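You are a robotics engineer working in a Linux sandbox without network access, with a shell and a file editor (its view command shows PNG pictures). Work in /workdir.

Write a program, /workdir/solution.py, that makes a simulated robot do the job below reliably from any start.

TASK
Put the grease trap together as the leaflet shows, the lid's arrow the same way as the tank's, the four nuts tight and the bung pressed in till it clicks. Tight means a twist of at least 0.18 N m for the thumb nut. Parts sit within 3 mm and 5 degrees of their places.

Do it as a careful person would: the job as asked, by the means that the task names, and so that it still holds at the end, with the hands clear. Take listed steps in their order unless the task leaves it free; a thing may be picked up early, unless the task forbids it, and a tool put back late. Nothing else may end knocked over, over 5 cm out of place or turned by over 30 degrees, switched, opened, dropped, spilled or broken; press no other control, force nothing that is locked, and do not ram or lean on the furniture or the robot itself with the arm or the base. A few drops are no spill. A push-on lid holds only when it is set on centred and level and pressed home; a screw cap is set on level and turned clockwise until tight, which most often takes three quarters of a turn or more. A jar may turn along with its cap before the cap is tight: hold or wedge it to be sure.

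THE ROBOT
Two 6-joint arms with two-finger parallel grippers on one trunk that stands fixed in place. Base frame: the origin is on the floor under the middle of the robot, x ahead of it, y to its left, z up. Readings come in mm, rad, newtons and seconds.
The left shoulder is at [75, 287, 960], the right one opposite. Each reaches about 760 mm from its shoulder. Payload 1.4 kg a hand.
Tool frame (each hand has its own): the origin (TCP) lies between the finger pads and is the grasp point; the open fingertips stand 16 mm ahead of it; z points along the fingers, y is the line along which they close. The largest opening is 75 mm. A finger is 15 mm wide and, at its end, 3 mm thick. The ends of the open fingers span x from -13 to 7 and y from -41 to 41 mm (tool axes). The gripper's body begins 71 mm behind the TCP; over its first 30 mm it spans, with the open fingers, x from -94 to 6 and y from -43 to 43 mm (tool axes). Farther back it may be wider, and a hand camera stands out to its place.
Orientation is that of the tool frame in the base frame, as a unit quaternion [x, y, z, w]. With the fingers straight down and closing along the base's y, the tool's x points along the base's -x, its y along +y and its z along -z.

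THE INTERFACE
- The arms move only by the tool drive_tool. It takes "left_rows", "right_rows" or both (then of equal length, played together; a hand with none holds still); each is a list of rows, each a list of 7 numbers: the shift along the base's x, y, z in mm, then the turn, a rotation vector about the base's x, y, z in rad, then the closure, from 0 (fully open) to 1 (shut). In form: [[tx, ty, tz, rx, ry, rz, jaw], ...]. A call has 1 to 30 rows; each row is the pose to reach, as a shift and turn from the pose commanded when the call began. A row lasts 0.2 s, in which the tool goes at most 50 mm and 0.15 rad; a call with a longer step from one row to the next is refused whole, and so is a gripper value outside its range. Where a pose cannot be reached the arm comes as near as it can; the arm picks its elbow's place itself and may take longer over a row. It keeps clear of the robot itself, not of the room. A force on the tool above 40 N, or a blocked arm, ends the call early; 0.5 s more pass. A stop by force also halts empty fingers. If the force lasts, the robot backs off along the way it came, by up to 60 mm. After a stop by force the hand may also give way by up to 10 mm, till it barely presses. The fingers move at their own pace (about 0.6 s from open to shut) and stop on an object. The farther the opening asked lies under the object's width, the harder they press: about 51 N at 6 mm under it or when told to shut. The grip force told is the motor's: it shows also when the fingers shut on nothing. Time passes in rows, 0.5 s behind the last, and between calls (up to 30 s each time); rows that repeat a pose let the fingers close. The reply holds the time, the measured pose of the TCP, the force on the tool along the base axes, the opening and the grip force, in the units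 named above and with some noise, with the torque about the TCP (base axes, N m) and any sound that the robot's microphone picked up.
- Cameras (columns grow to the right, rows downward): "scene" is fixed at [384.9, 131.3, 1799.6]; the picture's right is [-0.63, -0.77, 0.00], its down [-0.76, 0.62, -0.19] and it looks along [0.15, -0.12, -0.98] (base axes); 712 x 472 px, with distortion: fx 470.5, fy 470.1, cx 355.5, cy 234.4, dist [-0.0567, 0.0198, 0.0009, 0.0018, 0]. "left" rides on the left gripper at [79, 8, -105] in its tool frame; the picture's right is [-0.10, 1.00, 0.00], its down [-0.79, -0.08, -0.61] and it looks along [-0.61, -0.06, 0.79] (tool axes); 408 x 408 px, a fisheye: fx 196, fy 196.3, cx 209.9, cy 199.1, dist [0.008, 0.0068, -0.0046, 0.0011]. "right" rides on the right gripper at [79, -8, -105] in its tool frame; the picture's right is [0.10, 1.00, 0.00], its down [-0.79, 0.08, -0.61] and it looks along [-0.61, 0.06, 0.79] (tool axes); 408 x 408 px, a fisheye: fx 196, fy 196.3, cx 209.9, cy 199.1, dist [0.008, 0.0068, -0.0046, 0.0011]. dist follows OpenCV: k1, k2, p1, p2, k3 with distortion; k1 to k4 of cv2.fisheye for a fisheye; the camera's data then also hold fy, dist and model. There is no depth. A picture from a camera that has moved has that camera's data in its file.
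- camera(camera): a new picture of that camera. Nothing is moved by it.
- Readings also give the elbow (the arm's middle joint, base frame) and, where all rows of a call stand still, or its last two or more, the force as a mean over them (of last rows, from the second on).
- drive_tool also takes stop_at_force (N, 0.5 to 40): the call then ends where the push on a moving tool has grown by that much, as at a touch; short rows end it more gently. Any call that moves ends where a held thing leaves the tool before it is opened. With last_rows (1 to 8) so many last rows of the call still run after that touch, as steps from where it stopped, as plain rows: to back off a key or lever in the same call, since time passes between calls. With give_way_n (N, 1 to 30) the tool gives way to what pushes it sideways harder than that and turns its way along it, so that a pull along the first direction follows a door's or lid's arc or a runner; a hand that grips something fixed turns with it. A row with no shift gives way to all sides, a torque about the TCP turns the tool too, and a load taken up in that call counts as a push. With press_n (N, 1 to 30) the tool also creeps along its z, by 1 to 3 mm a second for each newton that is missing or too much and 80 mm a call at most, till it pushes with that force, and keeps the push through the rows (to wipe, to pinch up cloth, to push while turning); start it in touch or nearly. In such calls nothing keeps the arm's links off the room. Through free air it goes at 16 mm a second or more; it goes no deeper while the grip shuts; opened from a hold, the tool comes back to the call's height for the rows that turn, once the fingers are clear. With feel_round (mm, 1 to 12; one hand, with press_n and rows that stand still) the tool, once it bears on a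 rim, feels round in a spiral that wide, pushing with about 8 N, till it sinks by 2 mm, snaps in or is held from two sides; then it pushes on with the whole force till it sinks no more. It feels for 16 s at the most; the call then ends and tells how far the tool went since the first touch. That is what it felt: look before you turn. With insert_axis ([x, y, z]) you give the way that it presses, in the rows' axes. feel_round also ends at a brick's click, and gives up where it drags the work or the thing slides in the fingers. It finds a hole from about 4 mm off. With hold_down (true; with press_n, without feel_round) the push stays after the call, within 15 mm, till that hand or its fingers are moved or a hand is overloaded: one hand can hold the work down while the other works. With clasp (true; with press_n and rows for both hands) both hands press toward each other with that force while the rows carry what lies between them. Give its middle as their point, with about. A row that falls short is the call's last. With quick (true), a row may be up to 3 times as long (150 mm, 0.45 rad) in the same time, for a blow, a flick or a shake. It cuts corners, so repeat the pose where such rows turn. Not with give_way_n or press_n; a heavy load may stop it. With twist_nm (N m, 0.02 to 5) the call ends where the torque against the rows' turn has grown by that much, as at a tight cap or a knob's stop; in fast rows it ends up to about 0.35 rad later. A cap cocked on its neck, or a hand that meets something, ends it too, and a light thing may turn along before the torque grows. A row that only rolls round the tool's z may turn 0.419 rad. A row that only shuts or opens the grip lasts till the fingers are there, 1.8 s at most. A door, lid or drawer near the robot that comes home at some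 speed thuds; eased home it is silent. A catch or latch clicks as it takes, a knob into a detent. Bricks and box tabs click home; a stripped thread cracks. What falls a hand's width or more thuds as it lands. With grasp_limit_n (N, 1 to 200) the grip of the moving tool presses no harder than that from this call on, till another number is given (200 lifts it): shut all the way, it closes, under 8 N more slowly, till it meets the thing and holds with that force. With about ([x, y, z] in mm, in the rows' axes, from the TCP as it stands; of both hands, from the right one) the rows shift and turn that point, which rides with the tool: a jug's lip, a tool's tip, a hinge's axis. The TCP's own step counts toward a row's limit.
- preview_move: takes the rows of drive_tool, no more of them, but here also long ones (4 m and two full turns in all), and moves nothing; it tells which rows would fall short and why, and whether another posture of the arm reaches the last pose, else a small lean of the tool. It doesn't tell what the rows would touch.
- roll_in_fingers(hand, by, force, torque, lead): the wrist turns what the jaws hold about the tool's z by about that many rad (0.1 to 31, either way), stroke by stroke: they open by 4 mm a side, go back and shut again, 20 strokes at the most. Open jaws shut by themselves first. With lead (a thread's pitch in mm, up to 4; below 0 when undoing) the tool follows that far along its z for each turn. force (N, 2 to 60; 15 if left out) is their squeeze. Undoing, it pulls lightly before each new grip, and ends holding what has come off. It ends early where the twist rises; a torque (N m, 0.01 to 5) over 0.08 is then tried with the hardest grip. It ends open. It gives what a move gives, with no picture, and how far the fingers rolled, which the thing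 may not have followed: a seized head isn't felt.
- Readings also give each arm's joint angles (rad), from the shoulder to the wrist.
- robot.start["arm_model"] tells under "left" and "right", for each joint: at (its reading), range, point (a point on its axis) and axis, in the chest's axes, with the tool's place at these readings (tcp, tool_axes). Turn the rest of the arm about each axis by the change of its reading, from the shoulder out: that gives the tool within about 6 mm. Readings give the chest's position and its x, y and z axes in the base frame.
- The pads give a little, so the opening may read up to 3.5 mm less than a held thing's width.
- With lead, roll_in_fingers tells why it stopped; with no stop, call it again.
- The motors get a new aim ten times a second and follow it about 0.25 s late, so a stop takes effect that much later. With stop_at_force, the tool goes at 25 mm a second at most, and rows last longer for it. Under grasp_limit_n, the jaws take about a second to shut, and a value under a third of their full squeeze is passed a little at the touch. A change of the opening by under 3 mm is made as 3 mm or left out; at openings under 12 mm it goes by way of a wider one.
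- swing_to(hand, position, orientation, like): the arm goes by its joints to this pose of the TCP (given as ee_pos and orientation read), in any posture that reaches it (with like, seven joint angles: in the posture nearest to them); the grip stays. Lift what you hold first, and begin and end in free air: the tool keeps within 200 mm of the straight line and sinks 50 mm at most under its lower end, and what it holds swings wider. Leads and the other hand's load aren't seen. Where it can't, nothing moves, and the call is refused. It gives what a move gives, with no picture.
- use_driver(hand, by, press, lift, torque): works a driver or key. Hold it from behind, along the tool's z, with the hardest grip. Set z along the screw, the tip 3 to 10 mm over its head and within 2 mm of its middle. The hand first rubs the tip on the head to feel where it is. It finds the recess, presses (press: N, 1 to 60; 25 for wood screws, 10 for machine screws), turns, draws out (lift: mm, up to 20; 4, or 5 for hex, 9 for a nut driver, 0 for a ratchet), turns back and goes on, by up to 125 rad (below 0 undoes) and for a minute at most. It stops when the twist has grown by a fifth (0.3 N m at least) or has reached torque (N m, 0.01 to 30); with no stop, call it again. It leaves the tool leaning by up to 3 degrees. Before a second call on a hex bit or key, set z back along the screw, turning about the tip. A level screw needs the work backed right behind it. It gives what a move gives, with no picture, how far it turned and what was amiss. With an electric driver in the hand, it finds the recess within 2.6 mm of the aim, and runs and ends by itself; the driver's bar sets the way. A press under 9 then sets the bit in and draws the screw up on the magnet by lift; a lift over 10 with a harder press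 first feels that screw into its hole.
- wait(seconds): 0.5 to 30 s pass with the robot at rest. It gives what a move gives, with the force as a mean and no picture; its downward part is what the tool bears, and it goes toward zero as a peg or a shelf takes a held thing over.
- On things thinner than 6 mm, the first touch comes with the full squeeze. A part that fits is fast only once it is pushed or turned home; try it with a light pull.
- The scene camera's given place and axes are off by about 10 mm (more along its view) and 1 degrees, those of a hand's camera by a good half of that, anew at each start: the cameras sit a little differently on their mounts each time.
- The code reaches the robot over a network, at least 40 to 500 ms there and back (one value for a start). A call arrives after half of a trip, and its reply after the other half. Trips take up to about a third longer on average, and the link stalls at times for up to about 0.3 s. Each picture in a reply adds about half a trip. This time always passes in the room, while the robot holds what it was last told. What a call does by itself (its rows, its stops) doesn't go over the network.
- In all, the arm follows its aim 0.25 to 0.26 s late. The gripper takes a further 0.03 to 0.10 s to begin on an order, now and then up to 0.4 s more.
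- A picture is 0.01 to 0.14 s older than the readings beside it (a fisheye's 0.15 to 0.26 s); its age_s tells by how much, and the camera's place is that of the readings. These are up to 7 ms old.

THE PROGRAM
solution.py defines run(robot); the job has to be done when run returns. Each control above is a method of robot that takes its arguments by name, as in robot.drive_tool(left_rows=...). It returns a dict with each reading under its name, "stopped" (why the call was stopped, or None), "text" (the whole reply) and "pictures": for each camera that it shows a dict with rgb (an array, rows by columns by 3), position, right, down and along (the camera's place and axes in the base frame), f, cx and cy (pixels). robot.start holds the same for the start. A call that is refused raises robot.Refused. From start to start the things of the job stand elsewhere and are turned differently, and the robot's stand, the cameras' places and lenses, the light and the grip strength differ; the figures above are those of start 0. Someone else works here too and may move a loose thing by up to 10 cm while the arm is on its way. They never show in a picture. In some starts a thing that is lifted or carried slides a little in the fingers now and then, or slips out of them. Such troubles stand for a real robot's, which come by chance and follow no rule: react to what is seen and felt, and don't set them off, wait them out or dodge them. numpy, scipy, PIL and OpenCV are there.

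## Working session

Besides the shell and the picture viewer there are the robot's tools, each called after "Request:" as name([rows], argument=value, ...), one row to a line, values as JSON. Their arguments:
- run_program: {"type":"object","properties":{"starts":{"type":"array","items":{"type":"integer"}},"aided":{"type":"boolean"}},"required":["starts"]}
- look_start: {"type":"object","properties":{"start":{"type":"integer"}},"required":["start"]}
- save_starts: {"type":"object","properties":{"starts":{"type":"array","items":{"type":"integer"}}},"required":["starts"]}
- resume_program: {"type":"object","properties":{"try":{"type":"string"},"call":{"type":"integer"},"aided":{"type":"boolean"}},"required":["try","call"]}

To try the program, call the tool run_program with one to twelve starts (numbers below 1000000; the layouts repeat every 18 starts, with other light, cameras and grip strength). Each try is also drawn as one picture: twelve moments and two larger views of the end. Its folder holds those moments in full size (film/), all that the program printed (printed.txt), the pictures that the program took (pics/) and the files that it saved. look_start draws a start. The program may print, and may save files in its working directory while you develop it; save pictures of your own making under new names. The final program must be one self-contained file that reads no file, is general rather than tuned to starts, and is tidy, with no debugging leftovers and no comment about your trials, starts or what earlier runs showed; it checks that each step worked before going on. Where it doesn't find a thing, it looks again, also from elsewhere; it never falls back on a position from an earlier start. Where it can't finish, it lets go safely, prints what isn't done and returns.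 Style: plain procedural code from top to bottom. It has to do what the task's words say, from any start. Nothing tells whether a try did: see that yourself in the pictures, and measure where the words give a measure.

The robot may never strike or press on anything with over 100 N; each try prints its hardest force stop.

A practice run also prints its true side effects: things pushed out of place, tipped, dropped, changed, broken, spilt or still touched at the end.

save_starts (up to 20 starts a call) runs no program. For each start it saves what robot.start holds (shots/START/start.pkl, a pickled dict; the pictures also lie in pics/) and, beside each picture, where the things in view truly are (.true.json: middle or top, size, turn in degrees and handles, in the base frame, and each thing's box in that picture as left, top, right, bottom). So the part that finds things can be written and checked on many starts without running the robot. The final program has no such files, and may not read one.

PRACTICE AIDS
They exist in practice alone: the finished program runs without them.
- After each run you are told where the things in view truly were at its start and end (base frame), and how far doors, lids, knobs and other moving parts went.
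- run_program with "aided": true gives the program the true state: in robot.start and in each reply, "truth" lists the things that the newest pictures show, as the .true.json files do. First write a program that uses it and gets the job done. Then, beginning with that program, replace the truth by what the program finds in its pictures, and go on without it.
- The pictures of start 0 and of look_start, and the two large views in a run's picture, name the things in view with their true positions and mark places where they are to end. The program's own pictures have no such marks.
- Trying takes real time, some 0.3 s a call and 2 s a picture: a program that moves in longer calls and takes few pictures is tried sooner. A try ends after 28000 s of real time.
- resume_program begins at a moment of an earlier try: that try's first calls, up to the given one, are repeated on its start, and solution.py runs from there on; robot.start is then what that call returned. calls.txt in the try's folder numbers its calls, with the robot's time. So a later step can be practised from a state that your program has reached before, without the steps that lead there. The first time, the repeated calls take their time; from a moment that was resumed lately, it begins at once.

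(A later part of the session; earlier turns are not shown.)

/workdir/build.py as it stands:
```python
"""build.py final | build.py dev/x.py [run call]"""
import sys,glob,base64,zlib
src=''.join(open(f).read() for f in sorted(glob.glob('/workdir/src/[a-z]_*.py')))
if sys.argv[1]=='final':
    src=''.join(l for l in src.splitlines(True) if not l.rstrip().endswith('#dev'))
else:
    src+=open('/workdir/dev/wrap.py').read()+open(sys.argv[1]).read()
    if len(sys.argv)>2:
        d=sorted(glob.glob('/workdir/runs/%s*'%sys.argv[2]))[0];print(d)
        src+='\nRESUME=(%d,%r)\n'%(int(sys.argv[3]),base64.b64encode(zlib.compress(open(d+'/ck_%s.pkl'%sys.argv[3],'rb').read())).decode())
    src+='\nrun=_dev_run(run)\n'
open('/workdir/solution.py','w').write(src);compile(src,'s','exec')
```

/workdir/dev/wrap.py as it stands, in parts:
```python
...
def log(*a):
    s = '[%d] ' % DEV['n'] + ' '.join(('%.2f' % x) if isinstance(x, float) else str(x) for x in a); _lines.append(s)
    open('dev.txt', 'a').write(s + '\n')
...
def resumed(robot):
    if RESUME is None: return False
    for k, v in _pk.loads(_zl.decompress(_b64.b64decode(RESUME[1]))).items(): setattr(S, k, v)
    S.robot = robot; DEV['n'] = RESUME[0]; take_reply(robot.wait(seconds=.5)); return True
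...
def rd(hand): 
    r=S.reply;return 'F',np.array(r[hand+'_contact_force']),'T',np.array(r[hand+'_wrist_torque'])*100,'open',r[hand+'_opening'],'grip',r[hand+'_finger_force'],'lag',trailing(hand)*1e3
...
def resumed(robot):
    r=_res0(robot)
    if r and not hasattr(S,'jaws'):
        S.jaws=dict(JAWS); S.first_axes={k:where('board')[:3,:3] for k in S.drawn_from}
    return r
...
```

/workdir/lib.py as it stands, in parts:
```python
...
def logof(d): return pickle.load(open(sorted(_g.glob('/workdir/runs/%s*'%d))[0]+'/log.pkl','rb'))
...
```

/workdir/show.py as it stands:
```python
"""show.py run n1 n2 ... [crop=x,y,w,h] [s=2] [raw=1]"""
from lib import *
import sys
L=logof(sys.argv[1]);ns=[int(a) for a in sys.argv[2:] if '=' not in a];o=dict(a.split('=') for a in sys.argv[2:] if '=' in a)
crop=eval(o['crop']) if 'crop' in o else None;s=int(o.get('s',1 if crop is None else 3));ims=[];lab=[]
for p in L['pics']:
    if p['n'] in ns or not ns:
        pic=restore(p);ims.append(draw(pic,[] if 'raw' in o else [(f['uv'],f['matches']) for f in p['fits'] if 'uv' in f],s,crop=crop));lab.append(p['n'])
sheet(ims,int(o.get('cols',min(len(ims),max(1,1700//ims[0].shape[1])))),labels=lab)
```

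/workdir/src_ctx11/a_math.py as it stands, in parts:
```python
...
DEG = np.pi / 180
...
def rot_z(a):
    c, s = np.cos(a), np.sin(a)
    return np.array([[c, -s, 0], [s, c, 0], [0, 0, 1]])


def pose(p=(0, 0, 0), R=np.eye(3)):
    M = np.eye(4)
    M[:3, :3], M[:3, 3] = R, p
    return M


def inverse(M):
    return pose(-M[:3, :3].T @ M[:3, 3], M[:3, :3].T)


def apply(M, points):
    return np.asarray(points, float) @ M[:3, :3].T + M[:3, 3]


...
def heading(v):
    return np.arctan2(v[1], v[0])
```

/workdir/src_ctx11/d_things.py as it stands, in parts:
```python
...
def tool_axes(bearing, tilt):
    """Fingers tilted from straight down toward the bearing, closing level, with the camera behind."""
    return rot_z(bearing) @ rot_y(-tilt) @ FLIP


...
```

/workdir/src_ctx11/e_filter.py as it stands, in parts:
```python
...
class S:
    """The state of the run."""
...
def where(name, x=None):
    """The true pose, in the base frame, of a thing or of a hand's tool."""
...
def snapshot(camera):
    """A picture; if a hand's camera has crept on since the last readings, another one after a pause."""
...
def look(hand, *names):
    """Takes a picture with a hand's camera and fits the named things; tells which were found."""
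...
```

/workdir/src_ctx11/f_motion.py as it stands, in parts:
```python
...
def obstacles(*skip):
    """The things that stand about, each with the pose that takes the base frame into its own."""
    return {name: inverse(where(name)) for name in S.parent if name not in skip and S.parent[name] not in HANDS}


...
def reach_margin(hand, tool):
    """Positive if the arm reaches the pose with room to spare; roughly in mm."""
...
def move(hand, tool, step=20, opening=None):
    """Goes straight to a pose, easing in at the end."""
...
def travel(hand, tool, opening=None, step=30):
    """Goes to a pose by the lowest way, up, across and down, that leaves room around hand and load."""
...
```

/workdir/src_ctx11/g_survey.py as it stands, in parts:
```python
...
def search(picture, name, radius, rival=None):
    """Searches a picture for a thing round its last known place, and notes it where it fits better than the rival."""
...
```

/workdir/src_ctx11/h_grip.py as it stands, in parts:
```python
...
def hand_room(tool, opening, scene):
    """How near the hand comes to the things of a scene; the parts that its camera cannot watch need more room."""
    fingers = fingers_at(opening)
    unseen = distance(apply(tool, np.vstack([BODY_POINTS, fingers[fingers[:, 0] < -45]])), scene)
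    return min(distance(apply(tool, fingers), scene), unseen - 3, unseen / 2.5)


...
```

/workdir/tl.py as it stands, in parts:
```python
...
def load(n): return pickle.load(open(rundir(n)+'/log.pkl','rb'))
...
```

```bash
cd /workdir && python3 - <<'EOF'
from lib import *
np.set_printoptions(precision=1,suppress=True,linewidth=200)
L=logof('049_start137')
for c in L['calls']:
    if 336<=c['n']<=341:
        print(c['n'],c['name'],c['out']['time_s'],c['out']['left_ee_pos'],c['out']['left_opening'],c['out']['left_contact_force'])
        if c['n']==338:
            r=np.array(c['k']['left_rows']);print(len(r));print(r[18:,:3].round().T);print(c['out']['text'][:900])
for p in L['pics']:
    if 336<=p['n']<=348:
        print(p['n'],p['cam'],{x['name']:(x['centre'],x['yaw'],x['tilt']) for x in p['truth'] if 'lid' in x['name'] or 'tank' in x['name']})
EOF
grep -l "left the tool\|has left the fingers" runs/*/dev.txt; grep -c SLID runs/0{39,42,49}*/dev.txt | tr '\n' ' '
```

```text
337 drive_tool 673.1 [453.9, -17.4, 936.5] 15.7 [2.3, -2.2, -1.4]
338 drive_tool 678.8 [381.7, 240.8, 856.6] 0.0 [2.4, -0.2, 1.2]
27
[[ -72.  -72.  -72.  -73.  -73.  -74.  -74.  -75.  -75.]
 [ 265.  265.  265.  265.  265.  265.  266.  266.  266.]
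 [   1.  -19.  -39.  -59.  -80. -100. -120. -131. -141.]]
time_s: 678.8
left_ee_pos: [381.7, 240.8, 856.6]
left_orientation: [-0.001, 0.976, -0.01, 0.216]
left_contact_force: [2.4, -0.2, 1.2]
left_wrist_torque: [-0.01, 0.08, -0.04]
left_opening: 0.0
left_finger_force: 42.7
left_joint angles: [0.187, 0.11, 0.0, 2.241, 0.358, 1.63, 0.176]
left_elbow: [108.0, 291.1, 1221.9]
right_ee_pos: [269.3, -429.1, 1017.4]
right_orientation: [0.251, 0.968, 0.015, -0.001]
right_contact_force: [-0.2, -0.6, 0.3]
right_wrist_torque: [-0.02, -0.01, 0.02]
right_opening: 35.0
right_finger_force: 0.1
right_joint angles: [-0.562, 0.084, 0.0, 1.59, 1.477, 1.543, -0.054]
right_elbow: [95.9, -321.9, 1223.0]
left joints allow a turn about the tool's z of: [2.269, -1.92]
chest position: [0.0, -0.1, 960.1]
chest axes: [[1.0, 0.0, 0.0], [0.0, 1.0, 0.0], [0.0, 0.0, 1.0]]
heard: thud
stopped in row 24 (left hand): the held thing left the tool; the commanded pose is now the mea
339 drive_tool 680.4 [381.3, 240.5, 856.5] 34.0 [0.3, 0.0, -0.5]
340 drive_tool 683.0 [382.6, 238.1, 911.3] 34.0 [0.5, 0.5, -2.2]
341 drive_tool 685.0 [360.3, 246.4, 1011.2] 34.0 [0.3, -1.5, -1.9]
336 left {'grease trap tank': ([445.0, -15.0, 818.0], -87.0, 0), 'trap lid': ([451.0, -31.0, 902.0], -86.0, 4)}
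342 left {'grease trap tank': ([445.0, -15.0, 818.0], -87.0, 0), 'trap lid': ([390.0, 240.0, 768.0], 3.0, 0)}
344 left {'grease trap tank': ([445.0, -15.0, 818.0], -87.0, 0), 'trap lid': ([390.0, 240.0, 768.0], 3.0, 0)}
346 left {'grease trap tank': ([445.0, -15.0, 818.0], -87.0, 0), 'trap lid': ([390.0, 240.0, 768.0], 3.0, 0)}
runs/028_start14/dev.txt
runs/034_start1/dev.txt
runs/037_start0/dev.txt
runs/049_start137/dev.txt
runs/039_start112/dev.txt:4 runs/039_start113/dev.txt:6 runs/039_start116/dev.txt:1 runs/039_start119/dev.txt:13 runs/039_start122/dev.txt:8 runs/039_start125/dev.txt:11 runs/042_start108/dev.txt:5 runs/042_start109/dev.txt:0 runs/042_start110/dev.txt:0 runs/042_start111/dev.txt:0 runs/042_start114/dev.txt:0 runs/042_start117/dev.txt:0 runs/049_start130/dev.txt:0 runs/049_start131/dev.txt:0 runs/049_start133/dev.txt:4 runs/049_start134/dev.txt:1 runs/049_start136/dev.txt:2 runs/049_start137/dev.txt:1 runs/049_start138/dev.txt:0 runs/049_start139/dev.txt:0 runs/049_start140/dev.txt:1 runs/049_start141/dev.txt:2 runs/049_start142/dev.txt:0 runs/049_start143/dev.txt:1 
```

```bash
cd /workdir && cat src/g_survey.py
```

```text
# ---------------------------------------------------------------- finding the kit

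def begin(robot):
    S.robot, S.x, S.cov = robot, np.zeros(6 * len(SLOTS)), np.zeros((6 * len(SLOTS),) * 2)
    S.q, S.lag, S.opening, S.aim, S.read, S.mount, S.parent = {}, {}, {}, {}, {}, {}, {}
    S.finger_looks, S.working, S.oriented = {hand: 0 for hand in HANDS}, None, []
    S.first_axes, S.blocked, S.jaws = {}, [], dict(JAWS)
    take_reply(robot.start)
    S.jaw = {hand: closure(S.opening[hand]) for hand in HANDS}
    pictures = {camera: {**picture, "camera": camera} for camera, picture in robot.start["pictures"].items()}
    S.base = {"scene": camera_pose(pictures["scene"])}
    reset_slot("scene", (8, 8, 15, .015, .015, .015))
    put("trunk", None, np.eye(4), np.zeros(6))
    for hand in HANDS:
        for what, sigma in ARM_SIGMA.items():
            reset_slot((hand, what), sigma)
        S.x[SLOTS[hand, "backlash"]] = np.array([-2.3, -.9, -.4, -.4, -.5, -.5]) / 1000
        S.x[SLOTS[hand, "give"]] = -.05
        S.base[hand] = S.mount[hand] = inverse(S.aim[hand]) @ camera_pose(pictures[hand])
        see_fingers(pictures[hand])
    return pictures["scene"]


def colour_maps(picture):
    """How red, orange, yellow and blue each pixel is, from 0 to 1, whatever the light."""
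    r, g, b = np.moveaxis(np.log(cv2.GaussianBlur(picture["rgb"], (0, 0), .7).astype(np.float32) + 12), 2, 0)
    warm, cool = r - g - np.median(r - g), g - b - np.median(g - b)
    maps = {RED: (warm - 1.3 * abs(cool) - .15) / .25, ORANGE: np.minimum(warm - .15, cool - .25) / .15,
            YELLOW: (cool - 1.5 * abs(warm - .1) - .3) / .25, BLUE: np.minimum(-warm - .1, -cool - .15) / .15}
    return {colour: np.clip(m, 0, 1) for colour, m in maps.items()}


def board_guesses(picture, height):
    """Poses of the board that put the coloured parts on the picture's coloured patches, best first."""
    maps, to_camera, cell = colour_maps(picture), inverse(camera_at("scene")), 5
    x, y = np.meshgrid(np.arange(-100, 1200, cell), np.arange(-1000, 1000, cell), indexing="ij")
    spots = [(RED, nut, (0, 0, 16)) for nut in NUTS] + [
        (ORANGE, "bung", (0, 0, 16)), (YELLOW, "lid", (-40, -45, 6)), (YELLOW, "lid", (40, -45, 6)),
        (YELLOW, "weir", (0, 0, 60)), (BLUE, "baffle", (0, -35, 75)), (BLUE, "baffle", (0, 35, 75))]
    layers = []
    for colour, name, point in spots:
        spot = apply(BOARD_PLACE[name], point)
        uv = project(picture, apply(to_camera, np.stack([x, y, np.full(x.shape, height + spot[2])], -1)))
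        layer = cv2.remap(cv2.dilate(maps[colour], np.ones((3, 3))), uv.astype(np.float32), None, cv2.INTER_LINEAR)
        layers.append((spot, cv2.GaussianBlur(layer, (0, 0), 1.2)))
    guesses = []
    for yaw in np.arange(0, 360, 2) * DEG:
        total = 0
        for spot, layer in layers:
            shift = rot_z(yaw) @ spot / cell
            total = total + cv2.warpAffine(layer, np.array([[1, 0, -shift[1]], [0, 1, -shift[0]]]), layer.shape[::-1])
        k = np.argmax(total)
        guesses.append((total.flat[k], pose((x.flat[k], y.flat[k], height), rot_z(yaw))))
    best = []
    for score, M in sorted(guesses, key=lambda guess: -guess[0]):
        if all(np.linalg.norm(between(M, other) * (1, 1, 1, 0, 0, 300)) > 60 for other in best):
            best.append(M)
    return best[:3]


def find_board(picture):
    """Finds the board with its parts in a picture of the scene camera."""
    kit, sigma, fits = kit_shape(BOARD_PLACE), (12, 12, 20, .1 * DEG, .1 * DEG, 2.5 * DEG), []
    for guess in board_guesses(picture, 750):
        put("board", None, guess, sigma)
        fit = try_fit(picture, "board", kit)[0]
        fits += [(fit["score"], guess)] if fit else []
    if not fits:
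        return False
    put("board", None, max(fits, key=lambda fit: fit[0])[1], sigma)
    if not see(picture, "board", kit, least=.5):
        return False
    for name, place in BOARD_PLACE.items():
        put(name, "board", where("board") @ place)
    S.table = where("board")[2, 3] - TABLE_BELOW_BOARD
    return True



# ---------------------------------------------------------------- finding a thing that is not where it was

ROUND = ["pipe", "bung", *NUTS]


def ground(point):
    """The height of the board, or else of the table, under a point."""
    x, y, _ = apply(inverse(where("board")), point)
    on_board = abs(x) < 360 and abs(y) < 140
    return apply(where("board"), (x, y, 0 if on_board else -TABLE_BELOW_BOARD))[2]


def on_ground(point, turn):
    """The pose of a thing that stands upright on the board or the table under a point."""
    board = where("board")[:3, :3]
    return pose((*point[:2], ground(point)), board @ rot_z(turn - heading(board[:, 0])))


def edge_layer(picture, x, y, z):
    """The picture's colour gradients as they would lie on a level plane."""
    X = apply(inverse(camera_at(picture["camera"])), np.stack([x, y, np.full(x.shape, z)], -1))
    uv = project(picture, X)
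    flat = cv2.remap(picture["rgb"], uv.astype(np.float32), None, cv2.INTER_LINEAR).astype(np.float32)
    inside = in_picture(picture, X, uv)[..., None]
    return [cv2.Sobel(flat, -1, *order) / 8 * inside for order in ((0, 1), (1, 0))]


def edge_response(layer, angle, colour):
    """Where the layer has an edge that faces the given way, from 0 to 1."""
    c, s = np.cos(angle), np.sin(angle)
    across, along = c * layer[0] + s * layer[1], c * layer[1] - s * layer[0]
    e = np.maximum(-across @ colour, 0) if any(colour) else np.linalg.norm(across, axis=2)
    e = np.maximum(e - np.linalg.norm(along, axis=2), 0).astype(np.float32)
    return cv2.dilate(e * e / (e * e + 5 ** 2), np.ones((3, 3)))


def scan(picture, name, radius):
    """Upright poses round the last known place that put the thing's upper edges on edges of the picture."""
    edges = SHAPES[name]["edges"]
    edges = edges[edges[:, 8] > .9]
    edges = edges[::len(edges) // 90 + 1]
    centre, size, cell = where(name)[:3, 3], np.hypot(edges[:, 0], edges[:, 1]).max(), 2
    inner, border = int(radius / cell), int(size / cell) + 2
    x, y = centre[:2, None, None] + cell * np.mgrid[-inner - border:inner + border, -inner - border:inner + border]
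    turns = heading(where(name)[:3, 0]) + (np.zeros(1) if name in ROUND else np.arange(-90 * DEG, 90 * DEG, 5 / size))
    guesses = []
    for height in {round(ground(centre + (*corner, 0))) for corner in circle(radius, sides=8)} | {round(ground(centre))}:
        layers, responses = {z: edge_layer(picture, x, y, height + z) for z in set(edges[:, 2].round())}, {}
        best, best_turn = np.zeros((2, 2 * inner, 2 * inner))
        for turn in turns:
            total = 0
            for e in placed(pose(R=rot_z(turn)), shape([edges]))["edges"]:
                key = round(e[2]), round(heading(e[9:12]) / (15 * DEG)) % 24, tuple(e[16:19])
                if key not in responses:
                    responses[key] = edge_response(layers[key[0]], key[1] * 15 * DEG, key[2])
                i, j = border + np.rint(e[:2] / cell).astype(int)
                total = total + responses[key][i:i + 2 * inner, j:j + 2 * inner]
            best_turn[total > best], best = turn, np.maximum(best, total)
        best = cv2.GaussianBlur(best, (0, 0), .7)
        for i, j in np.argwhere((best == cv2.dilate(best, np.ones((7, 7)))) & (best > .3 * len(edges))):
            spot = (x[i + border, j + border], y[i + border, j + border], height)
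            guesses.append((best[i, j], pose(spot, rot_z(best_turn[i, j]))))
    scene, points = obstacles(name, *riders(name)), edges[:, :3] * (1, 1, .7)
    guesses = [M for _, M in sorted(guesses, key=lambda guess: -guess[0])[:40] if abs(ground(M[:3, 3]) - M[2, 3]) < 4]
    return [M for M in guesses if distance(apply(M, points), scene) > 3][:6]


def riders(name):
    return [other for other, parent in S.parent.items() if parent == name]


def search(picture, name, radius, rival=None):
    """Searches a picture for a thing round its last known place, and notes it where it fits better than the rival."""
    least, lowest = (max(GOOD_MATCH, rival["match"] + .1), rival["score"]) if rival else (GOOD_MATCH, 0)
    known, sigma, trials = (S.parent[name], S.base[name], S.x.copy(), S.cov.copy()), (3, 3, .7, .005, .005, .04), []
    for guess in [] if name in SLOT_X else scan(picture, name, radius):
        put(name, "board", guess, sigma)
        fit = try_fit(picture, name)[0]
        log("  guess", name, guess[:3, 3], heading(guess[:3, 0]) / DEG, *((fit["count"], float(fit["match"]), float(fit["score"])) if fit else ()))  #dev
        if fit and fit["match"] > least and fit["score"] > lowest and fit["count"] > 11:
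            trials.append((fit["score"], guess))
        S.parent[name], S.base[name], S.x, S.cov = known[0], known[1], known[2].copy(), known[3].copy()
    if trials:
        put(name, "board", max(trials, key=lambda trial: trial[0])[1], sigma)
        see(picture, name)
    return bool(trials)


def find(picture, name):
    """Like see, but a thing that fits poorly where it was is searched for round there."""
    fit = try_fit(picture, name)[0]
    if fit and fit["match"] < GOOD_MATCH and S.parent[name] == "board" and search(picture, name, 130, fit):
        return True
    return see(picture, name)


def seek(hand, name):
    """Looks for a thing from above, from several places, and last with the scene camera."""
    centre = where(name)[:3, 3] * (1, 1, 0) + (S.table + 270) * UP
    bearing = heading(centre - shoulder(hand))
    for shift, turn in [((-40, 0), 0), ((-60, 90), -.5), ((-60, -90), .5), ((-160, 0), 0), (None, 0)]:
        if shift is None:
            park(hand)
            picture = snapshot("scene")
        else:
            spot = centre + rot_z(bearing) @ (*shift, 0)
            outward = (spot - shoulder(hand)) * (1, 1, 0)
            spot += unit(outward) * (np.clip(np.linalg.norm(outward), 250, 560) - np.linalg.norm(outward))
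            travel(hand, leaned_into_reach(hand, pose(spot, tool_axes(bearing + turn, 30 * DEG))))
            picture = snapshot(hand)
        see_kit(picture)
        if name != "tank":
            find(picture, "tank")
        if see(picture, name, least=GOOD_MATCH - .1 * (name in SLOT_X)) or search(picture, name, 160 if shift else 300):
            return
    raise Trouble(f"the {name} is not to be seen")
```

```bash
cd /workdir && for s in 130 140 143 133 134; do echo "# $s"; grep "strainer\|\] left \|plan strainer" runs/049_start$s/dev.txt | grep -v "  load\|  see" | sed 's/  */ /g; s/\.00//g' | awk '/truth strainer/{l[n++]=$0; next} {if(n){print l[n-1]; n=0} print}' | sed -n '/took strainer/,/done centring/p' | cut -c1-150; done
```

```text
# 130
[129] == took strainer t=216 real=287
[147] truth strainer [-73.6 0.1 18. ] yaw 180 tilt 0 | belief [-74. 2.2 16. ] yaw 90.1 tilt 0.8
[147] left True [ 3. -2. 0.8]
[147] == done strainer t=241 real=310
[147] plan strainer 16.14 left lean 0.0 [ 0. 0. 83.] 5 take reach/room 117 10.80 short 0 leave reach/room [116, 94] 11.60
[152] truth strainer [-73.6 0.1 18. ] yaw 180 tilt 0 | belief [-74.2 0.5 16.4] yaw 90.4 tilt 1.6
[157] == round strainer t=254 real=322
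[159] truth strainer [-73.6 0.1 18. ] yaw 180 tilt 0 | belief [-74.3 0.7 41.4] yaw 90.0 tilt 0.2
[159] == took strainer t=258 real=324
[168] truth strainer [-72.1 -2.7 18. ] yaw 179 tilt 0 | belief [-71.9 -1.7 18.9] yaw 89.3 tilt 0.4
[168] left True [1.8 0.9 0.4]
[168] == done centring the strainer t=269 real=332
# 140
[221] == took strainer t=307 real=357
[241] truth strainer [-72.4 -2. 18. ] yaw 180 tilt 0 | belief [-72.7 -1. 18.4] yaw 87.9 tilt 0.3
[241] left True [0.9 0.4 0.3]
[241] == done strainer t=332 real=381
[241] == done centring the strainer t=332 real=381
# 143
[152] == took strainer t=224 real=285
[173] truth strainer [-70.8 -0.5 18. ] yaw 181 tilt 0 | belief [-71.4 -0.5 20. ] yaw 90.6 tilt 0.1
[173] left True [1.8 2. 0.1]
[173] == done strainer t=250 real=312
[173] plan strainer 16.58 left lean 0.0 [ 0. 0. 83.] 5 take reach/room 109 12.20 short 0 leave reach/room [110, 88] 12
[177] truth strainer [-70.8 -0.5 18. ] yaw 181 tilt 0 | belief [-72.1 -0.1 19.9] yaw 91.0 tilt 0.8
[182] == round strainer t=261 real=323
[184] truth strainer [-70.8 -0.5 18. ] yaw 181 tilt 0 | belief [-69.9 -1.5 43.2] yaw 90.2 tilt 0.2
[184] == took strainer t=264 real=326
[199] truth strainer [-73.7 -1.8 18. ] yaw 180 tilt 0 | belief [-73.9 -1.1 19.6] yaw 89.5 tilt 0.7
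[199] left True [1.1 1.6 0.7]
[199] == done centring the strainer t=279 real=338
# 133
[134] == took strainer t=228 real=266
[155] truth strainer [-73. -2.4 18. ] yaw 179 tilt 0 | belief [-73.6 -2.7 19.7] yaw 89.0 tilt 0.4
[155] left True [2.5 1.7 0.4]
[155] == done strainer t=257 real=294
[155] plan strainer 16.31 left lean 0.0 [ 0. 0. 83.] 0 take reach/room 109 10.60 short 0 leave reach/room [109, 87] 9.90
[160] truth strainer [-73. -2.4 18. ] yaw 179 tilt 0 | belief [-74.3 -2.3 19.9] yaw 89.0 tilt 1.1
[168] == round strainer t=272 real=304
[170] truth strainer [-73. -2.4 18. ] yaw 179 tilt 0 | belief [-72.7 -0.3 43. ] yaw 88.7 tilt 0.7
[170] == took strainer t=276 real=306
[179] truth strainer [-72.2 -0.3 18. ] yaw 180 tilt 0 | belief [-72.9 -0.8 19.4] yaw 89.2 tilt 0.4
[179] left True [0.7 1.4 0.4]
[179] == done centring the strainer t=289 real=314
# 134
[143] == took strainer t=208 real=262
[168] truth strainer [-73.5 -3.6 18. ] yaw 180 tilt 0 | belief [-72.8 -2.7 18.8] yaw 90.1 tilt 0.4
[168] left True [2.4 0.8 0.4]
[168] == done strainer t=235 real=292
[168] plan strainer 16.07 left lean 0.0 [ 0. 0. 83.] 0 take reach/room 54 10.30 short 0 leave reach/room [52, 32] 10
[173] truth strainer [-73.5 -3.6 18. ] yaw 180 tilt 0 | belief [-75.4 -3.3 19.6] yaw 89.5 tilt 0.6
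[179] == round strainer t=248 real=302
[181] truth strainer [-73.5 -3.6 18. ] yaw 180 tilt 0 | belief [-75.2 -2.5 40.5] yaw 89.5 tilt 0.3
[181] == took strainer t=252 real=304
[190] truth strainer [-70.9 -0.5 18. ] yaw 180 tilt 0 | belief [-71.2 -0.5 19.5] yaw 89.7 tilt 0.4
[190] left True [1.5 1.5 0.4]
[190] == done centring the strainer t=263 real=312
```

```bash
cd /workdir; cat > s58.py <<'EOF'
import sys,glob,re,numpy as np
np.set_printoptions(precision=1,suppress=True,linewidth=200)
R=[]
for d in sorted(sum((glob.glob('/workdir/runs/%s*'%a) for a in sys.argv[1:]),[])):
    L=[re.sub(' +',' ',l) for l in open(d+'/dev.txt')];T=[];st='rim'
    for l in L:
        m=re.search(r'truth strainer \[(.*?)\] yaw (\S+) tilt (\S+) \| belief \[(.*?)\] yaw (\S+) tilt (\S+)',l)
        if m: T.append((np.array(m.group(1).split(),float),np.array(m.group(4).split(),float),float(m.group(6))))
        if 'done strainer' in l: st='handle'
        if 'done centring' in l: break
        if '] left ' in l and len(T)>1:
            (a,b,t),(c,e,_)=T[-2],T[-1];o=np.array([-73,0,18])
            print(d[14:],st,'held true',a-o,'bel',b-o,t,'| left true',(c-o)[:2],'bel',e-o);R.append((st=='rim',*(a-o)[:2],*(b-o)[:2],*(c-o)[:2],*(e-o)[:2]))
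R=np.array(R)
for k in (1,0):
    r=R[R[:,0]==k][:,1:];print('rim' if k else 'handle',len(r),'held true',r[:,:2].mean(0),r[:,:2].std(0),'bel',r[:,2:4].std(0),'left-held',(r[:,4:6]-r[:,:2]).mean(0),(r[:,4:6]-r[:,:2]).std(0),'true-bel',(r[:,4:6]-r[:,6:]).mean(0),(r[:,4:6]-r[:,6:]).std(0))
EOF
python3 s58.py 039 042 049 | grep handle; python3 s58.py 039 042 049 | tail -2
```

```text
039_start112 handle held true [-1.2 -0.6  2. ] bel [-0.5 -0.3  4.1] 0.3 | left true [-2.   0.1] bel [-0.7  0.1  1.8]
039_start113 handle held true [0.4 1.1 0. ] bel [0.3 0.4 0.8] 0.1 | left true [0.4 1.1] bel [-0.1 -0.6  2.3]
039_start119 handle held true [ 0.8 -1.2  2. ] bel [ 0.  -0.6  3.9] 0.1 | left true [-0.2 -2.2] bel [-0.2 -1.4  1.8]
039_start122 handle held true [-1.4 -1.   5. ] bel [-0.5  0.1  6.5] 0.5 | left true [ 0.6 -2. ] bel [ 0.1 -0.9  1.3]
039_start125 handle held true [ 0.  -1.1  1. ] bel [0.4 0.5 2.9] 0.4 | left true [ 1.4 -1.2] bel [ 1.1 -0.1  1.6]
042_start108 handle held true [0.2 0.1 0. ] bel [-0.3  0.   1.9] 0.3 | left true [-0.8  0.3] bel [0.9 0.4 0.7]
042_start109 handle held true [-0.6  0.1  5. ] bel [-0.6  0.2  6.2] 0.7 | left true [1.6 0.9] bel [-0.2  0.2  1.8]
042_start111 handle held true [-0.9 -0.7  3. ] bel [-0.6  0.1  4.2] 0.2 | left true [ 0.5 -0.5] bel [0.1 0.7 1.3]
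049_start130 handle held true [ 1.6 -0.5  6. ] bel [ 0.1 -0.7  5. ] 0.2 | left true [ 0.9 -2.7] bel [ 1.1 -1.7  0.9]
049_start131 handle held true [ 0.  -0.6  0. ] bel [-0.8 -0.1  1.9] 0.3 | left true [ 0.  -0.6] bel [-0.4 -0.6  1.6]
049_start133 handle held true [ 0.8 -0.3  2. ] bel [-0.2 -0.7  4. ] 0.3 | left true [ 0.8 -0.3] bel [ 0.1 -0.8  1.4]
049_start134 handle held true [ 2.1 -0.5  1. ] bel [-0.1 -0.1  2.8] 0.2 | left true [ 2.1 -0.5] bel [ 1.8 -0.5  1.5]
049_start137 handle held true [ 1.9 -0.3  0. ] bel [ 0.5 -0.1  2.1] 0.3 | left true [ 1.9 -0.3] bel [-0.1  0.4  0.2]
049_start138 handle held true [-0.1 -0.   1. ] bel [0.2 0.2 2.8] 0.4 | left true [-0.1 -0. ] bel [ 0.6 -0.3  1.9]
049_start139 handle held true [-0.6 -1.7  1. ] bel [-0.1 -0.4  1.9] 0.4 | left true [ 0.1 -1. ] bel [-0.2 -0.4  1.9]
049_start141 handle held true [-1.2 -0.6  3. ] bel [-0.9 -0.3  5.3] 0.2 | left true [-0.6  0.1] bel [-1.4 -0.7  2.3]
049_start142 handle held true [ 0.1 -0.3  2. ] bel [ 0.8 -0.   2.7] 0.6 | left true [ 0.1 -0.3] bel [ 0.3 -0.3  1.8]
049_start143 handle held true [-0.7 -1.8  1. ] bel [-0.2 -0.7  4.4] 0.2 | left true [-0.7 -1.8] bel [-0.9 -1.1  1.6]
handle 18 held true [ 0.1 -0.6] [1.  0.7] bel [0.5 0.4] left-held [ 0.3 -0.1] [0.9 0.7] true-bel [ 0.2 -0.2] [0.9 0.8]
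rim 23 held true [-0.1 -1.4] [0.7 1. ] bel [0.5 0.6] left-held [ 0.1 -0.1] [1.2 1.4] true-bel [ 0.  -0.7] [0.7 0.7]
handle 18 held true [ 0.1 -0.6] [1.  0.7] bel [0.5 0.4] left-held [ 0.3 -0.1] [0.9 0.7] true-bel [ 0.2 -0.2] [0.9 0.8]
```

```bash
cd /workdir && ls -lt v pics | grep -i "leaf" | head; ls v | head -80 | tr '\n' ' '; ls runs | head -12; grep -il leaflet exp/* dev/* s*.py | head; python3 -c "
import json;d=json.load(open('shots/0/pics/000_scene.true.json'));print(json.dumps(d)[:1500])"
```

```text
D_14left.pkl D_5left.pkl D_5right.pkl a.png b.png c.png 002_start16
003_start1
004_start1
005_start11
006_start11
007_start11
008_start6
009_start5
010_start0
010_start5
011_start5
012_start14
dev/wrap.py
s37.py
s46.py
s50.py
s8.py
solution.py
{"time_s": 0.0, "things": [{"name": "grease trap tank", "centre": [565.0, -80.0, 818.0], "size": [264.0, 172.0, 132.0], "yaw": -93.0, "tilt": 0, "foot_top_z": [752.0, 884.0], "box": [310, 142, 451, 270]}, {"name": "perforated screen", "centre": [576.0, -371.0, 797.0], "size": [3.0, 122.0, 90.0], "yaw": -93.0, "tilt": 0, "foot_top_z": [752.0, 842.0], "box": [452, 103, 495, 159]}, {"name": "arched baffle", "centre": [580.0, -271.0, 798.0], "size": [3.0, 122.0, 92.0], "yaw": -93.0, "tilt": 0, "foot_top_z": [752.0, 844.0], "box": [420, 127, 461, 183]}, {"name": "low weir", "centre": [578.0, -321.0, 788.0], "size": [3.0, 122.0, 72.0], "yaw": -93.0, "tilt": 0, "foot_top_z": [752.0, 824.0], "box": [436, 119, 476, 170]}, {"name": "crumb strainer", "centre": [438.0, -290.0, 798.0], "size": [58.0, 116.0, 92.0], "yaw": -3.0, "tilt": 0, "foot_top_z": [752.0, 844.0], "box": [455, 169, 515, 227]}, {"name": "outlet pipe", "centre": [433.0, -400.0, 792.0], "size": [28.0, 28.0, 80.0], "yaw": -93.0, "tilt": 0, "foot_top_z": [752.0, 832.0], "box":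 [511, 159, 536, 182]}, {"name": "trap lid", "centre": [534.0, 183.0, 768.0], "size": [244.0, 172.0, 32.0], "yaw": -3.0, "tilt": 0, "foot_top_z": [752.0, 784.0], "box": [235, 235, 358, 367]}, {"name": "thumb nut", "centre": [423.0, 51.0, 761.0], "size": [28.0, 28.0, 18.0], "yaw": -93.0, "tilt": 0, "foot_top_z": [752.0, 770.0], "box": [367, 294, 380, 307]}, {"name": "thumb nut", "centre": [421.0, -9.0, 761.0], "size": [28.0, 28.0, 18.0], "yaw": -93.0, "
```

```bash
cd /workdir && ls runs | head -3; ls runs/001* runs/002_start16/pics runs/002_start16 2>/dev/null | head -50; ls pics exp | head -60 | tr '\n' ' '; python3 -c "
import json;d=json.load(open('shots/0/pics/000_scene.true.json'))
for t in d['things']: print(t['name'],t.get('centre'),t.get('size'),t.get('yaw'),t.get('tilt'),[k for k in t if k not in('name','centre','size','yaw','tilt','foot_top_z','box')])
print([k for k in d])"
```

```text
002_start16
003_start1
004_start1
runs/002_start16:
pics

runs/002_start16/pics:
000_left.json
000_left.png
000_right.json
000_right.png
000_scene.json
000_scene.png
exp: base.py e1.py e2.py e3.py e4.py e5.py e6.py e7.py kin2.py  pics: grease trap tank [565.0, -80.0, 818.0] [264.0, 172.0, 132.0] -93.0 0 []
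perforated screen [576.0, -371.0, 797.0] [3.0, 122.0, 90.0] -93.0 0 []
arched baffle [580.0, -271.0, 798.0] [3.0, 122.0, 92.0] -93.0 0 []
low weir [578.0, -321.0, 788.0] [3.0, 122.0, 72.0] -93.0 0 []
crumb strainer [438.0, -290.0, 798.0] [58.0, 116.0, 92.0] -3.0 0 []
outlet pipe [433.0, -400.0, 792.0] [28.0, 28.0, 80.0] -93.0 0 []
trap lid [534.0, 183.0, 768.0] [244.0, 172.0, 32.0] -3.0 0 []
thumb nut [423.0, 51.0, 761.0] [28.0, 28.0, 18.0] -93.0 0 []
thumb nut [421.0, -9.0, 761.0] [28.0, 28.0, 18.0] -93.0 0 []
thumb nut [418.0, -69.0, 761.0] [28.0, 28.0, 18.0] -93.0 0 []
thumb nut [415.0, -129.0, 761.0] [28.0, 28.0, 18.0] -93.0 0 []
inspection bung [413.0, -189.0, 765.0] [30.0, 30.0, 24.0] -93.0 0 []
white parts board [523.0, -78.0, 754.0] [720.0, 280.0, 28.0] -93.0 0 []
['time_s', 'things']
```

View /workdir/start0/pics/000_scene.png

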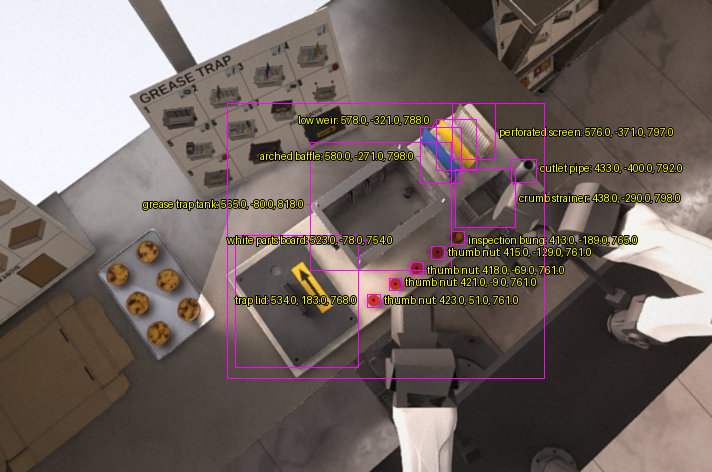

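```bash
cd /workdir && for r in 003_start1 004_start1 005_start11; do echo $r; ls runs/$r runs/$r/pics | tr '\n' ' ' | cut -c1-600; echo; done; cat exp/e1.py | head -40; python3 - <<'EOF'
import json,glob
for n in range(18):
    for f in glob.glob('/workdir/shots/%d/pics/*.true.json'%n):
        for t in json.load(open(f))['things']:
            if t['name']=='grease trap leaflet': print(n,t['centre'],t['size'],t['yaw'],t['tilt'])
EOF
```

```text
003_start1
runs/003_start1: calls.txt film film.png log.pkl pics printed.txt solution.py  runs/003_start1/pics: 000_left.json 000_left.png 000_right.json 000_right.png 000_scene.json 000_scene.png 002_left.json 002_left.png 005_left.json 005_left.png 007_left.json 007_left.png 009_left.json 009_left.png 012_left.json 012_left.png 014_left.json 014_left.png 017_left.json 017_left.png 019_left.json 019_left.png 022_left.json 022_left.png 024_left.json 024_left.png 026_left.json 026_left.png 029_left.json 029_left.png 031_left.json 031_left.png 034_left.json 034_left.png 036_left.json 036_left.png 037_scene

004_start1
runs/004_start1: calls.txt film film.png pics printed.txt solution.py  runs/004_start1/pics: 000_left.json 000_left.png 000_right.json 000_right.png 000_scene.json 000_scene.png 

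005_start11
runs/005_start11: calls.txt film film.png log.pkl pics printed.txt solution.py  runs/005_start11/pics: 000_left.json 000_left.png 000_right.json 000_right.png 000_scene.json 000_scene.png 001_left.json 001_left.png 002_right.json 002_right.png 004_left.json 004_left.png 006_left.json 006_left.png 009_left.json 009_left.png 011_left.json 011_left.png 013_left.json 013_left.png 015_left.json 015_left.png 018_left.json 018_left.png 020_left.json 020_left.png 023_left.json 023_left.png 025_left.json 025_left.png 027_left.json 027_left.png 029_left.json 029_left.png 032_left.json 032_left.png 034_l

def run(robot):
    init(robot)
    print(robot.start['truth'])
    h='left'
    c=np.array([604,667,873.]);u=rotz(np.radians(-30))[:,0];v=rotz(np.radians(-30))[:,1]
    r=go(h,c-190*v+[0,0,130],ori(55,55))
    print(r['text'])
    r=snap(h);print(r.keys(),r['text'])
    for du,dz,dv in((-110,70,-60),(0,70,-60),(110,70,-60),(110,35,-90),(0,35,-90),(-110,35,-90)):
        go(h,c+du*u+dv*v+[0,0,dz+30],ori(55,60));snap(h)
    t=np.array([463,373,0.])
    go(h,t+[0,0,1000],ori(44,10));snap(h)
    go(h,t+[0,0,930],ori(44,0));snap(h)
    u=rotz(np.radians(-46))[:,0];v=rotz(np.radians(-46))[:,1]
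    go(h,t+[0,0,910]+v*20,ori(44,20));snap(h)
    go(h,t+[0,0,910]+v*20+u*50,ori(44,20));snap(h)
    go(h,t+[0,0,910]+v*20-u*50,ori(44,20));snap(h)
    go(h,t+[0,0,910],ori(-46,10));snap(h)
    go(h,t+[0,0,910]+u*50,ori(-46,10));snap(h)
    go(h,t+[0,0,910]+u*100,ori(-46,10));snap(h)
    snap('scene')
    save()
1 [604.0, 667.0, 873.0] [420.0, 193.0, 265.0] -30.0 0
1 [604.0, 667.0, 873.0] [420.0, 193.0, 265.0] -30.0 0
1 [604.0, 667.0, 873.0] [420.0, 193.0, 265.0] -30.0 0
3 [600.0, 668.0, 873.0] [420.0, 193.0, 265.0] -37.0 0
3 [600.0, 668.0, 873.0] [420.0, 193.0, 265.0] -37.0 0
3 [600.0, 668.0, 873.0] [420.0, 193.0, 265.0] -37.0 0
```

```bash
cd /workdir && python3 - <<'EOF'
import cv2,numpy as np
ims=[cv2.imread('runs/003_start1/pics/%03d_left.png'%n) for n in (5,7,9,12,14,17)]
cv2.imwrite('v/a.png',np.vstack([np.hstack(ims[:3]),np.hstack(ims[3:])]))
EOF
```

```text
(no output)
```

View /workdir/v/a.png

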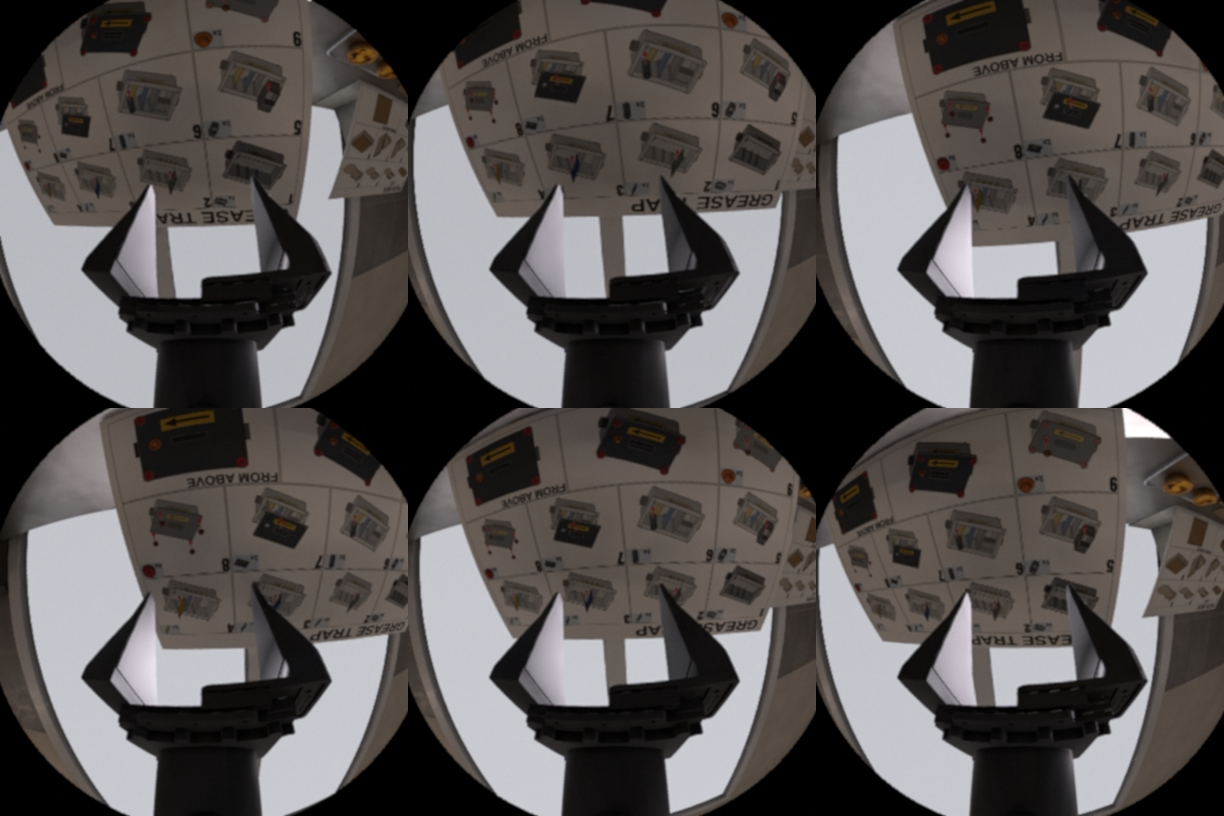

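```bash
cd /workdir && cat > dev/leaf.py <<'EOF'
def run(robot):
    resumed(robot); S.setbacks=0; hand='left'
    look(hand,'tank')
    W=where('tank')@inverse(pose((470,382,752),rot_z(-41*DEG)))@pose((545,650,740),rot_z(-48*DEG))
    up=np.array([0,np.sin(27*DEG),np.cos(27*DEG)]); n=np.array([0,np.cos(27*DEG),-np.sin(27*DEG)])
    b=heading(W[:3,1])
    def at(u,h,d,db=0):
        R=tool_axes(b+db,100*DEG); cam=apply(W,np.array([u,-96,0])+h*up-d*n)
        return pose(cam-R@(79,8,-105),R)
    first=True
    for u,h,d in [(-52,120,120),(-52,120,90),(-52,120,70),(-60,112,66),(-45,128,66),(-55,105,66),(-150,120,70),(-160,112,66),(-145,105,66),(-52,120,120)]:
        M=at(u,h,d); log(u,h,d,reach_margin(hand,M),hand_room(M,40,obstacles()))
        if reach_margin(hand,M)<-4 or hand_room(M,40,obstacles())<10: continue
        if first: travel(hand,M,0); first=False
        else: move(hand,M,10)
        S.robot.wait(seconds=.5); snapshot(hand); log(*rd(hand))
EOF
python3 build.py dev/leaf.py 042_start110 706
```

```text
/workdir/runs/042_start110
```

Request:
resume_program(try="042_start110", call=706, aided=true)

```text
start 110: the program ran to its end; ended at 1317 s after 32 calls; force stops 0; side effects: none; picture: runs/050_start110/film.png
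truly, at the start (base frame, mm): grease trap tank middle [470.0, 382.0, 818.0], turned -41.0 degrees; perforated screen middle [703.0, 208.0, 797.0], turned -41.0 degrees; arched baffle middle [628.0, 275.0, 798.0], turned -41.0 degrees; low weir middle [666.0, 241.0, 788.0], turned -41.0 degrees; crumb strainer middle [554.0, 152.0, 798.0], turned 49.0 degrees; outlet pipe middle [637.0, 79.0, 792.0], turned -41.0 degrees; trap lid middle [246.0, 524.0, 768.0], turned 49.0 degrees; thumb nut middle [279.0, 354.0, 761.0], turned -41.0 degrees; thumb nut middle [324.0, 315.0, 761.0], turned -41.0 degrees; thumb nut middle [369.0, 275.0, 761.0], turned -41.0 degrees; thumb nut middle [414.0, 235.0, 761.0], turned -41.0 degrees; inspection bung middle [459.0, 196.0, 765.0], turned -41.0 degrees; white parts board middle [442.0, 351.0, 754.0], turned -41.0 degrees; grease trap leaflet middle [545.0, 650.0, 873.0], turned -48.0 degrees
truly, at the end (base frame, mm): grease trap tank middle [470.0, 382.0, 818.0], turned -42.0 degrees; trap lid middle [469.0, 383.0, 881.0], turned -41.0 degrees; thumb nut middle [340.0, 398.0, 880.0], turned -36.0 degrees; thumb nut middle [501.0, 255.0, 880.0], turned -62.0 degrees; thumb nut middle [599.0, 366.0, 880.0], turned -65.0 degrees; thumb nut middle [438.0, 509.0, 880.0], turned -14.0 degrees; inspection bung middle [529.0, 330.0, 877.0], turned -12.0 degrees; grease trap leaflet middle [545.0, 650.0, 873.0], turned -48.0 degrees; tart middle [260.0, 801.0, 754.0], turned -54.0 degrees; tart middle [319.0, 860.0, 754.0], turned 60.0 degrees; white parts board middle [442.0, 351.0, 754.0], turned -41.0 degrees; baking tray middle [231.0, 830.0, 744.0], turned 135.0 degrees; tart middle [201.0, 859.0, 754.0], turned -111.0 degrees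; tart middle [261.0, 919.0, 754.0], turned 3.0 degrees
truly, parts that move: pizza box inner wall turns from 90 (shut) to 0 (open) degrees: 0 at the start, 0 to 0 on the way, 0 at the end; pizza box wall top turns from 90 (shut) to 0 (open) degrees: 0 at the start, 0 to 0 on the way, 0 at the end; pizza box right front ear turns from 90 (shut) to 0 (open) degrees: -0 at the start, -0 to -0 on the way, -0 at the end
```

```bash
cd /workdir && cut -c1-120 runs/050*/dev.txt | head -30; python3 show.py 050 raw=1 cols=4
```

```text
[708]   see left tank True 101 0.83 [ 0.2 -2.2 -0.7 -0.2  0.1 -0.1]
[708] -52 120 120 39.98 15.84
[711] F [-3.2 -3.7  1.4] T [ 0. -5.  1.] open 0.00 grip 34.10 lag [ -3.2   9.2 -14.   -7.9   4.7  -4.8]
[711] -52 120 90 41.18 15.17
[714] F [-3.  -3.8  0.9] T [ 0. -1.  5.] open 0.00 grip 34.30 lag [ -6.4   8.  -10.7  11.7  -8.    3.5]
[714] -52 120 70 43.46 15.21
[717] F [-1.8 -2.1  0.4] T [ 4. -2.  0.] open 0.00 grip 34.40 lag [ -7.9  12.2  -8.4   8.3 -10.    2.6]
[717] -60 112 66 37.53 16.00
[720] F [0.3 0.3 1.4] T [-1.  4.  5.] open 0.00 grip 34.00 lag [ -3.6   9.5  13.5 -11.9  -3.9   6.9]
[720] -45 128 66 50.59 14.53
[723] F [-0.3  0.  -2.3] T [ 1. -9. -4.] open 0.00 grip 34.30 lag [  5.8 -22.4  -8.2  14.    8.7  -7.6]
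[723] -55 105 66 32.03 16.00
[726] F [ 0.6 -0.3  0.8] T [-3.  0.  4.] open 0.00 grip 33.80 lag [ -5.7  12.9   9.5 -12.7  -7.8   2.9]
[726] -150 120 70 46.00 16.00
[729] F [-0.8 -0.9 -1.8] T [ 5. -1.  6.] open 0.00 grip 34.60 lag [ -3.7 -19.  -10.1  11.8  -6.1   8.7]
[729] -160 112 66 41.13 16.00
[732] F [-1.  -3.5  1.4] T [0. 5. 1.] open 0.00 grip 34.40 lag [-10.7  10.7  -7.9 -10.1 -16.7  10. ]
[732] -145 105 66 34.41 16.00
[735] F [-0.1  1.7  1. ] T [-5.  2. -1.] open 0.00 grip 34.60 lag [  1.3   8.   10.3 -10.8   4.4  -1.7]
[735] -52 120 120 39.98 15.84
[738] F [ 2.2  2.6 -2.1] T [ 1. -2. -4.] open 0.00 grip 33.90 lag [  2.8 -27.4  15.   13.5   7.   -3.4]
[738] end real=16
```

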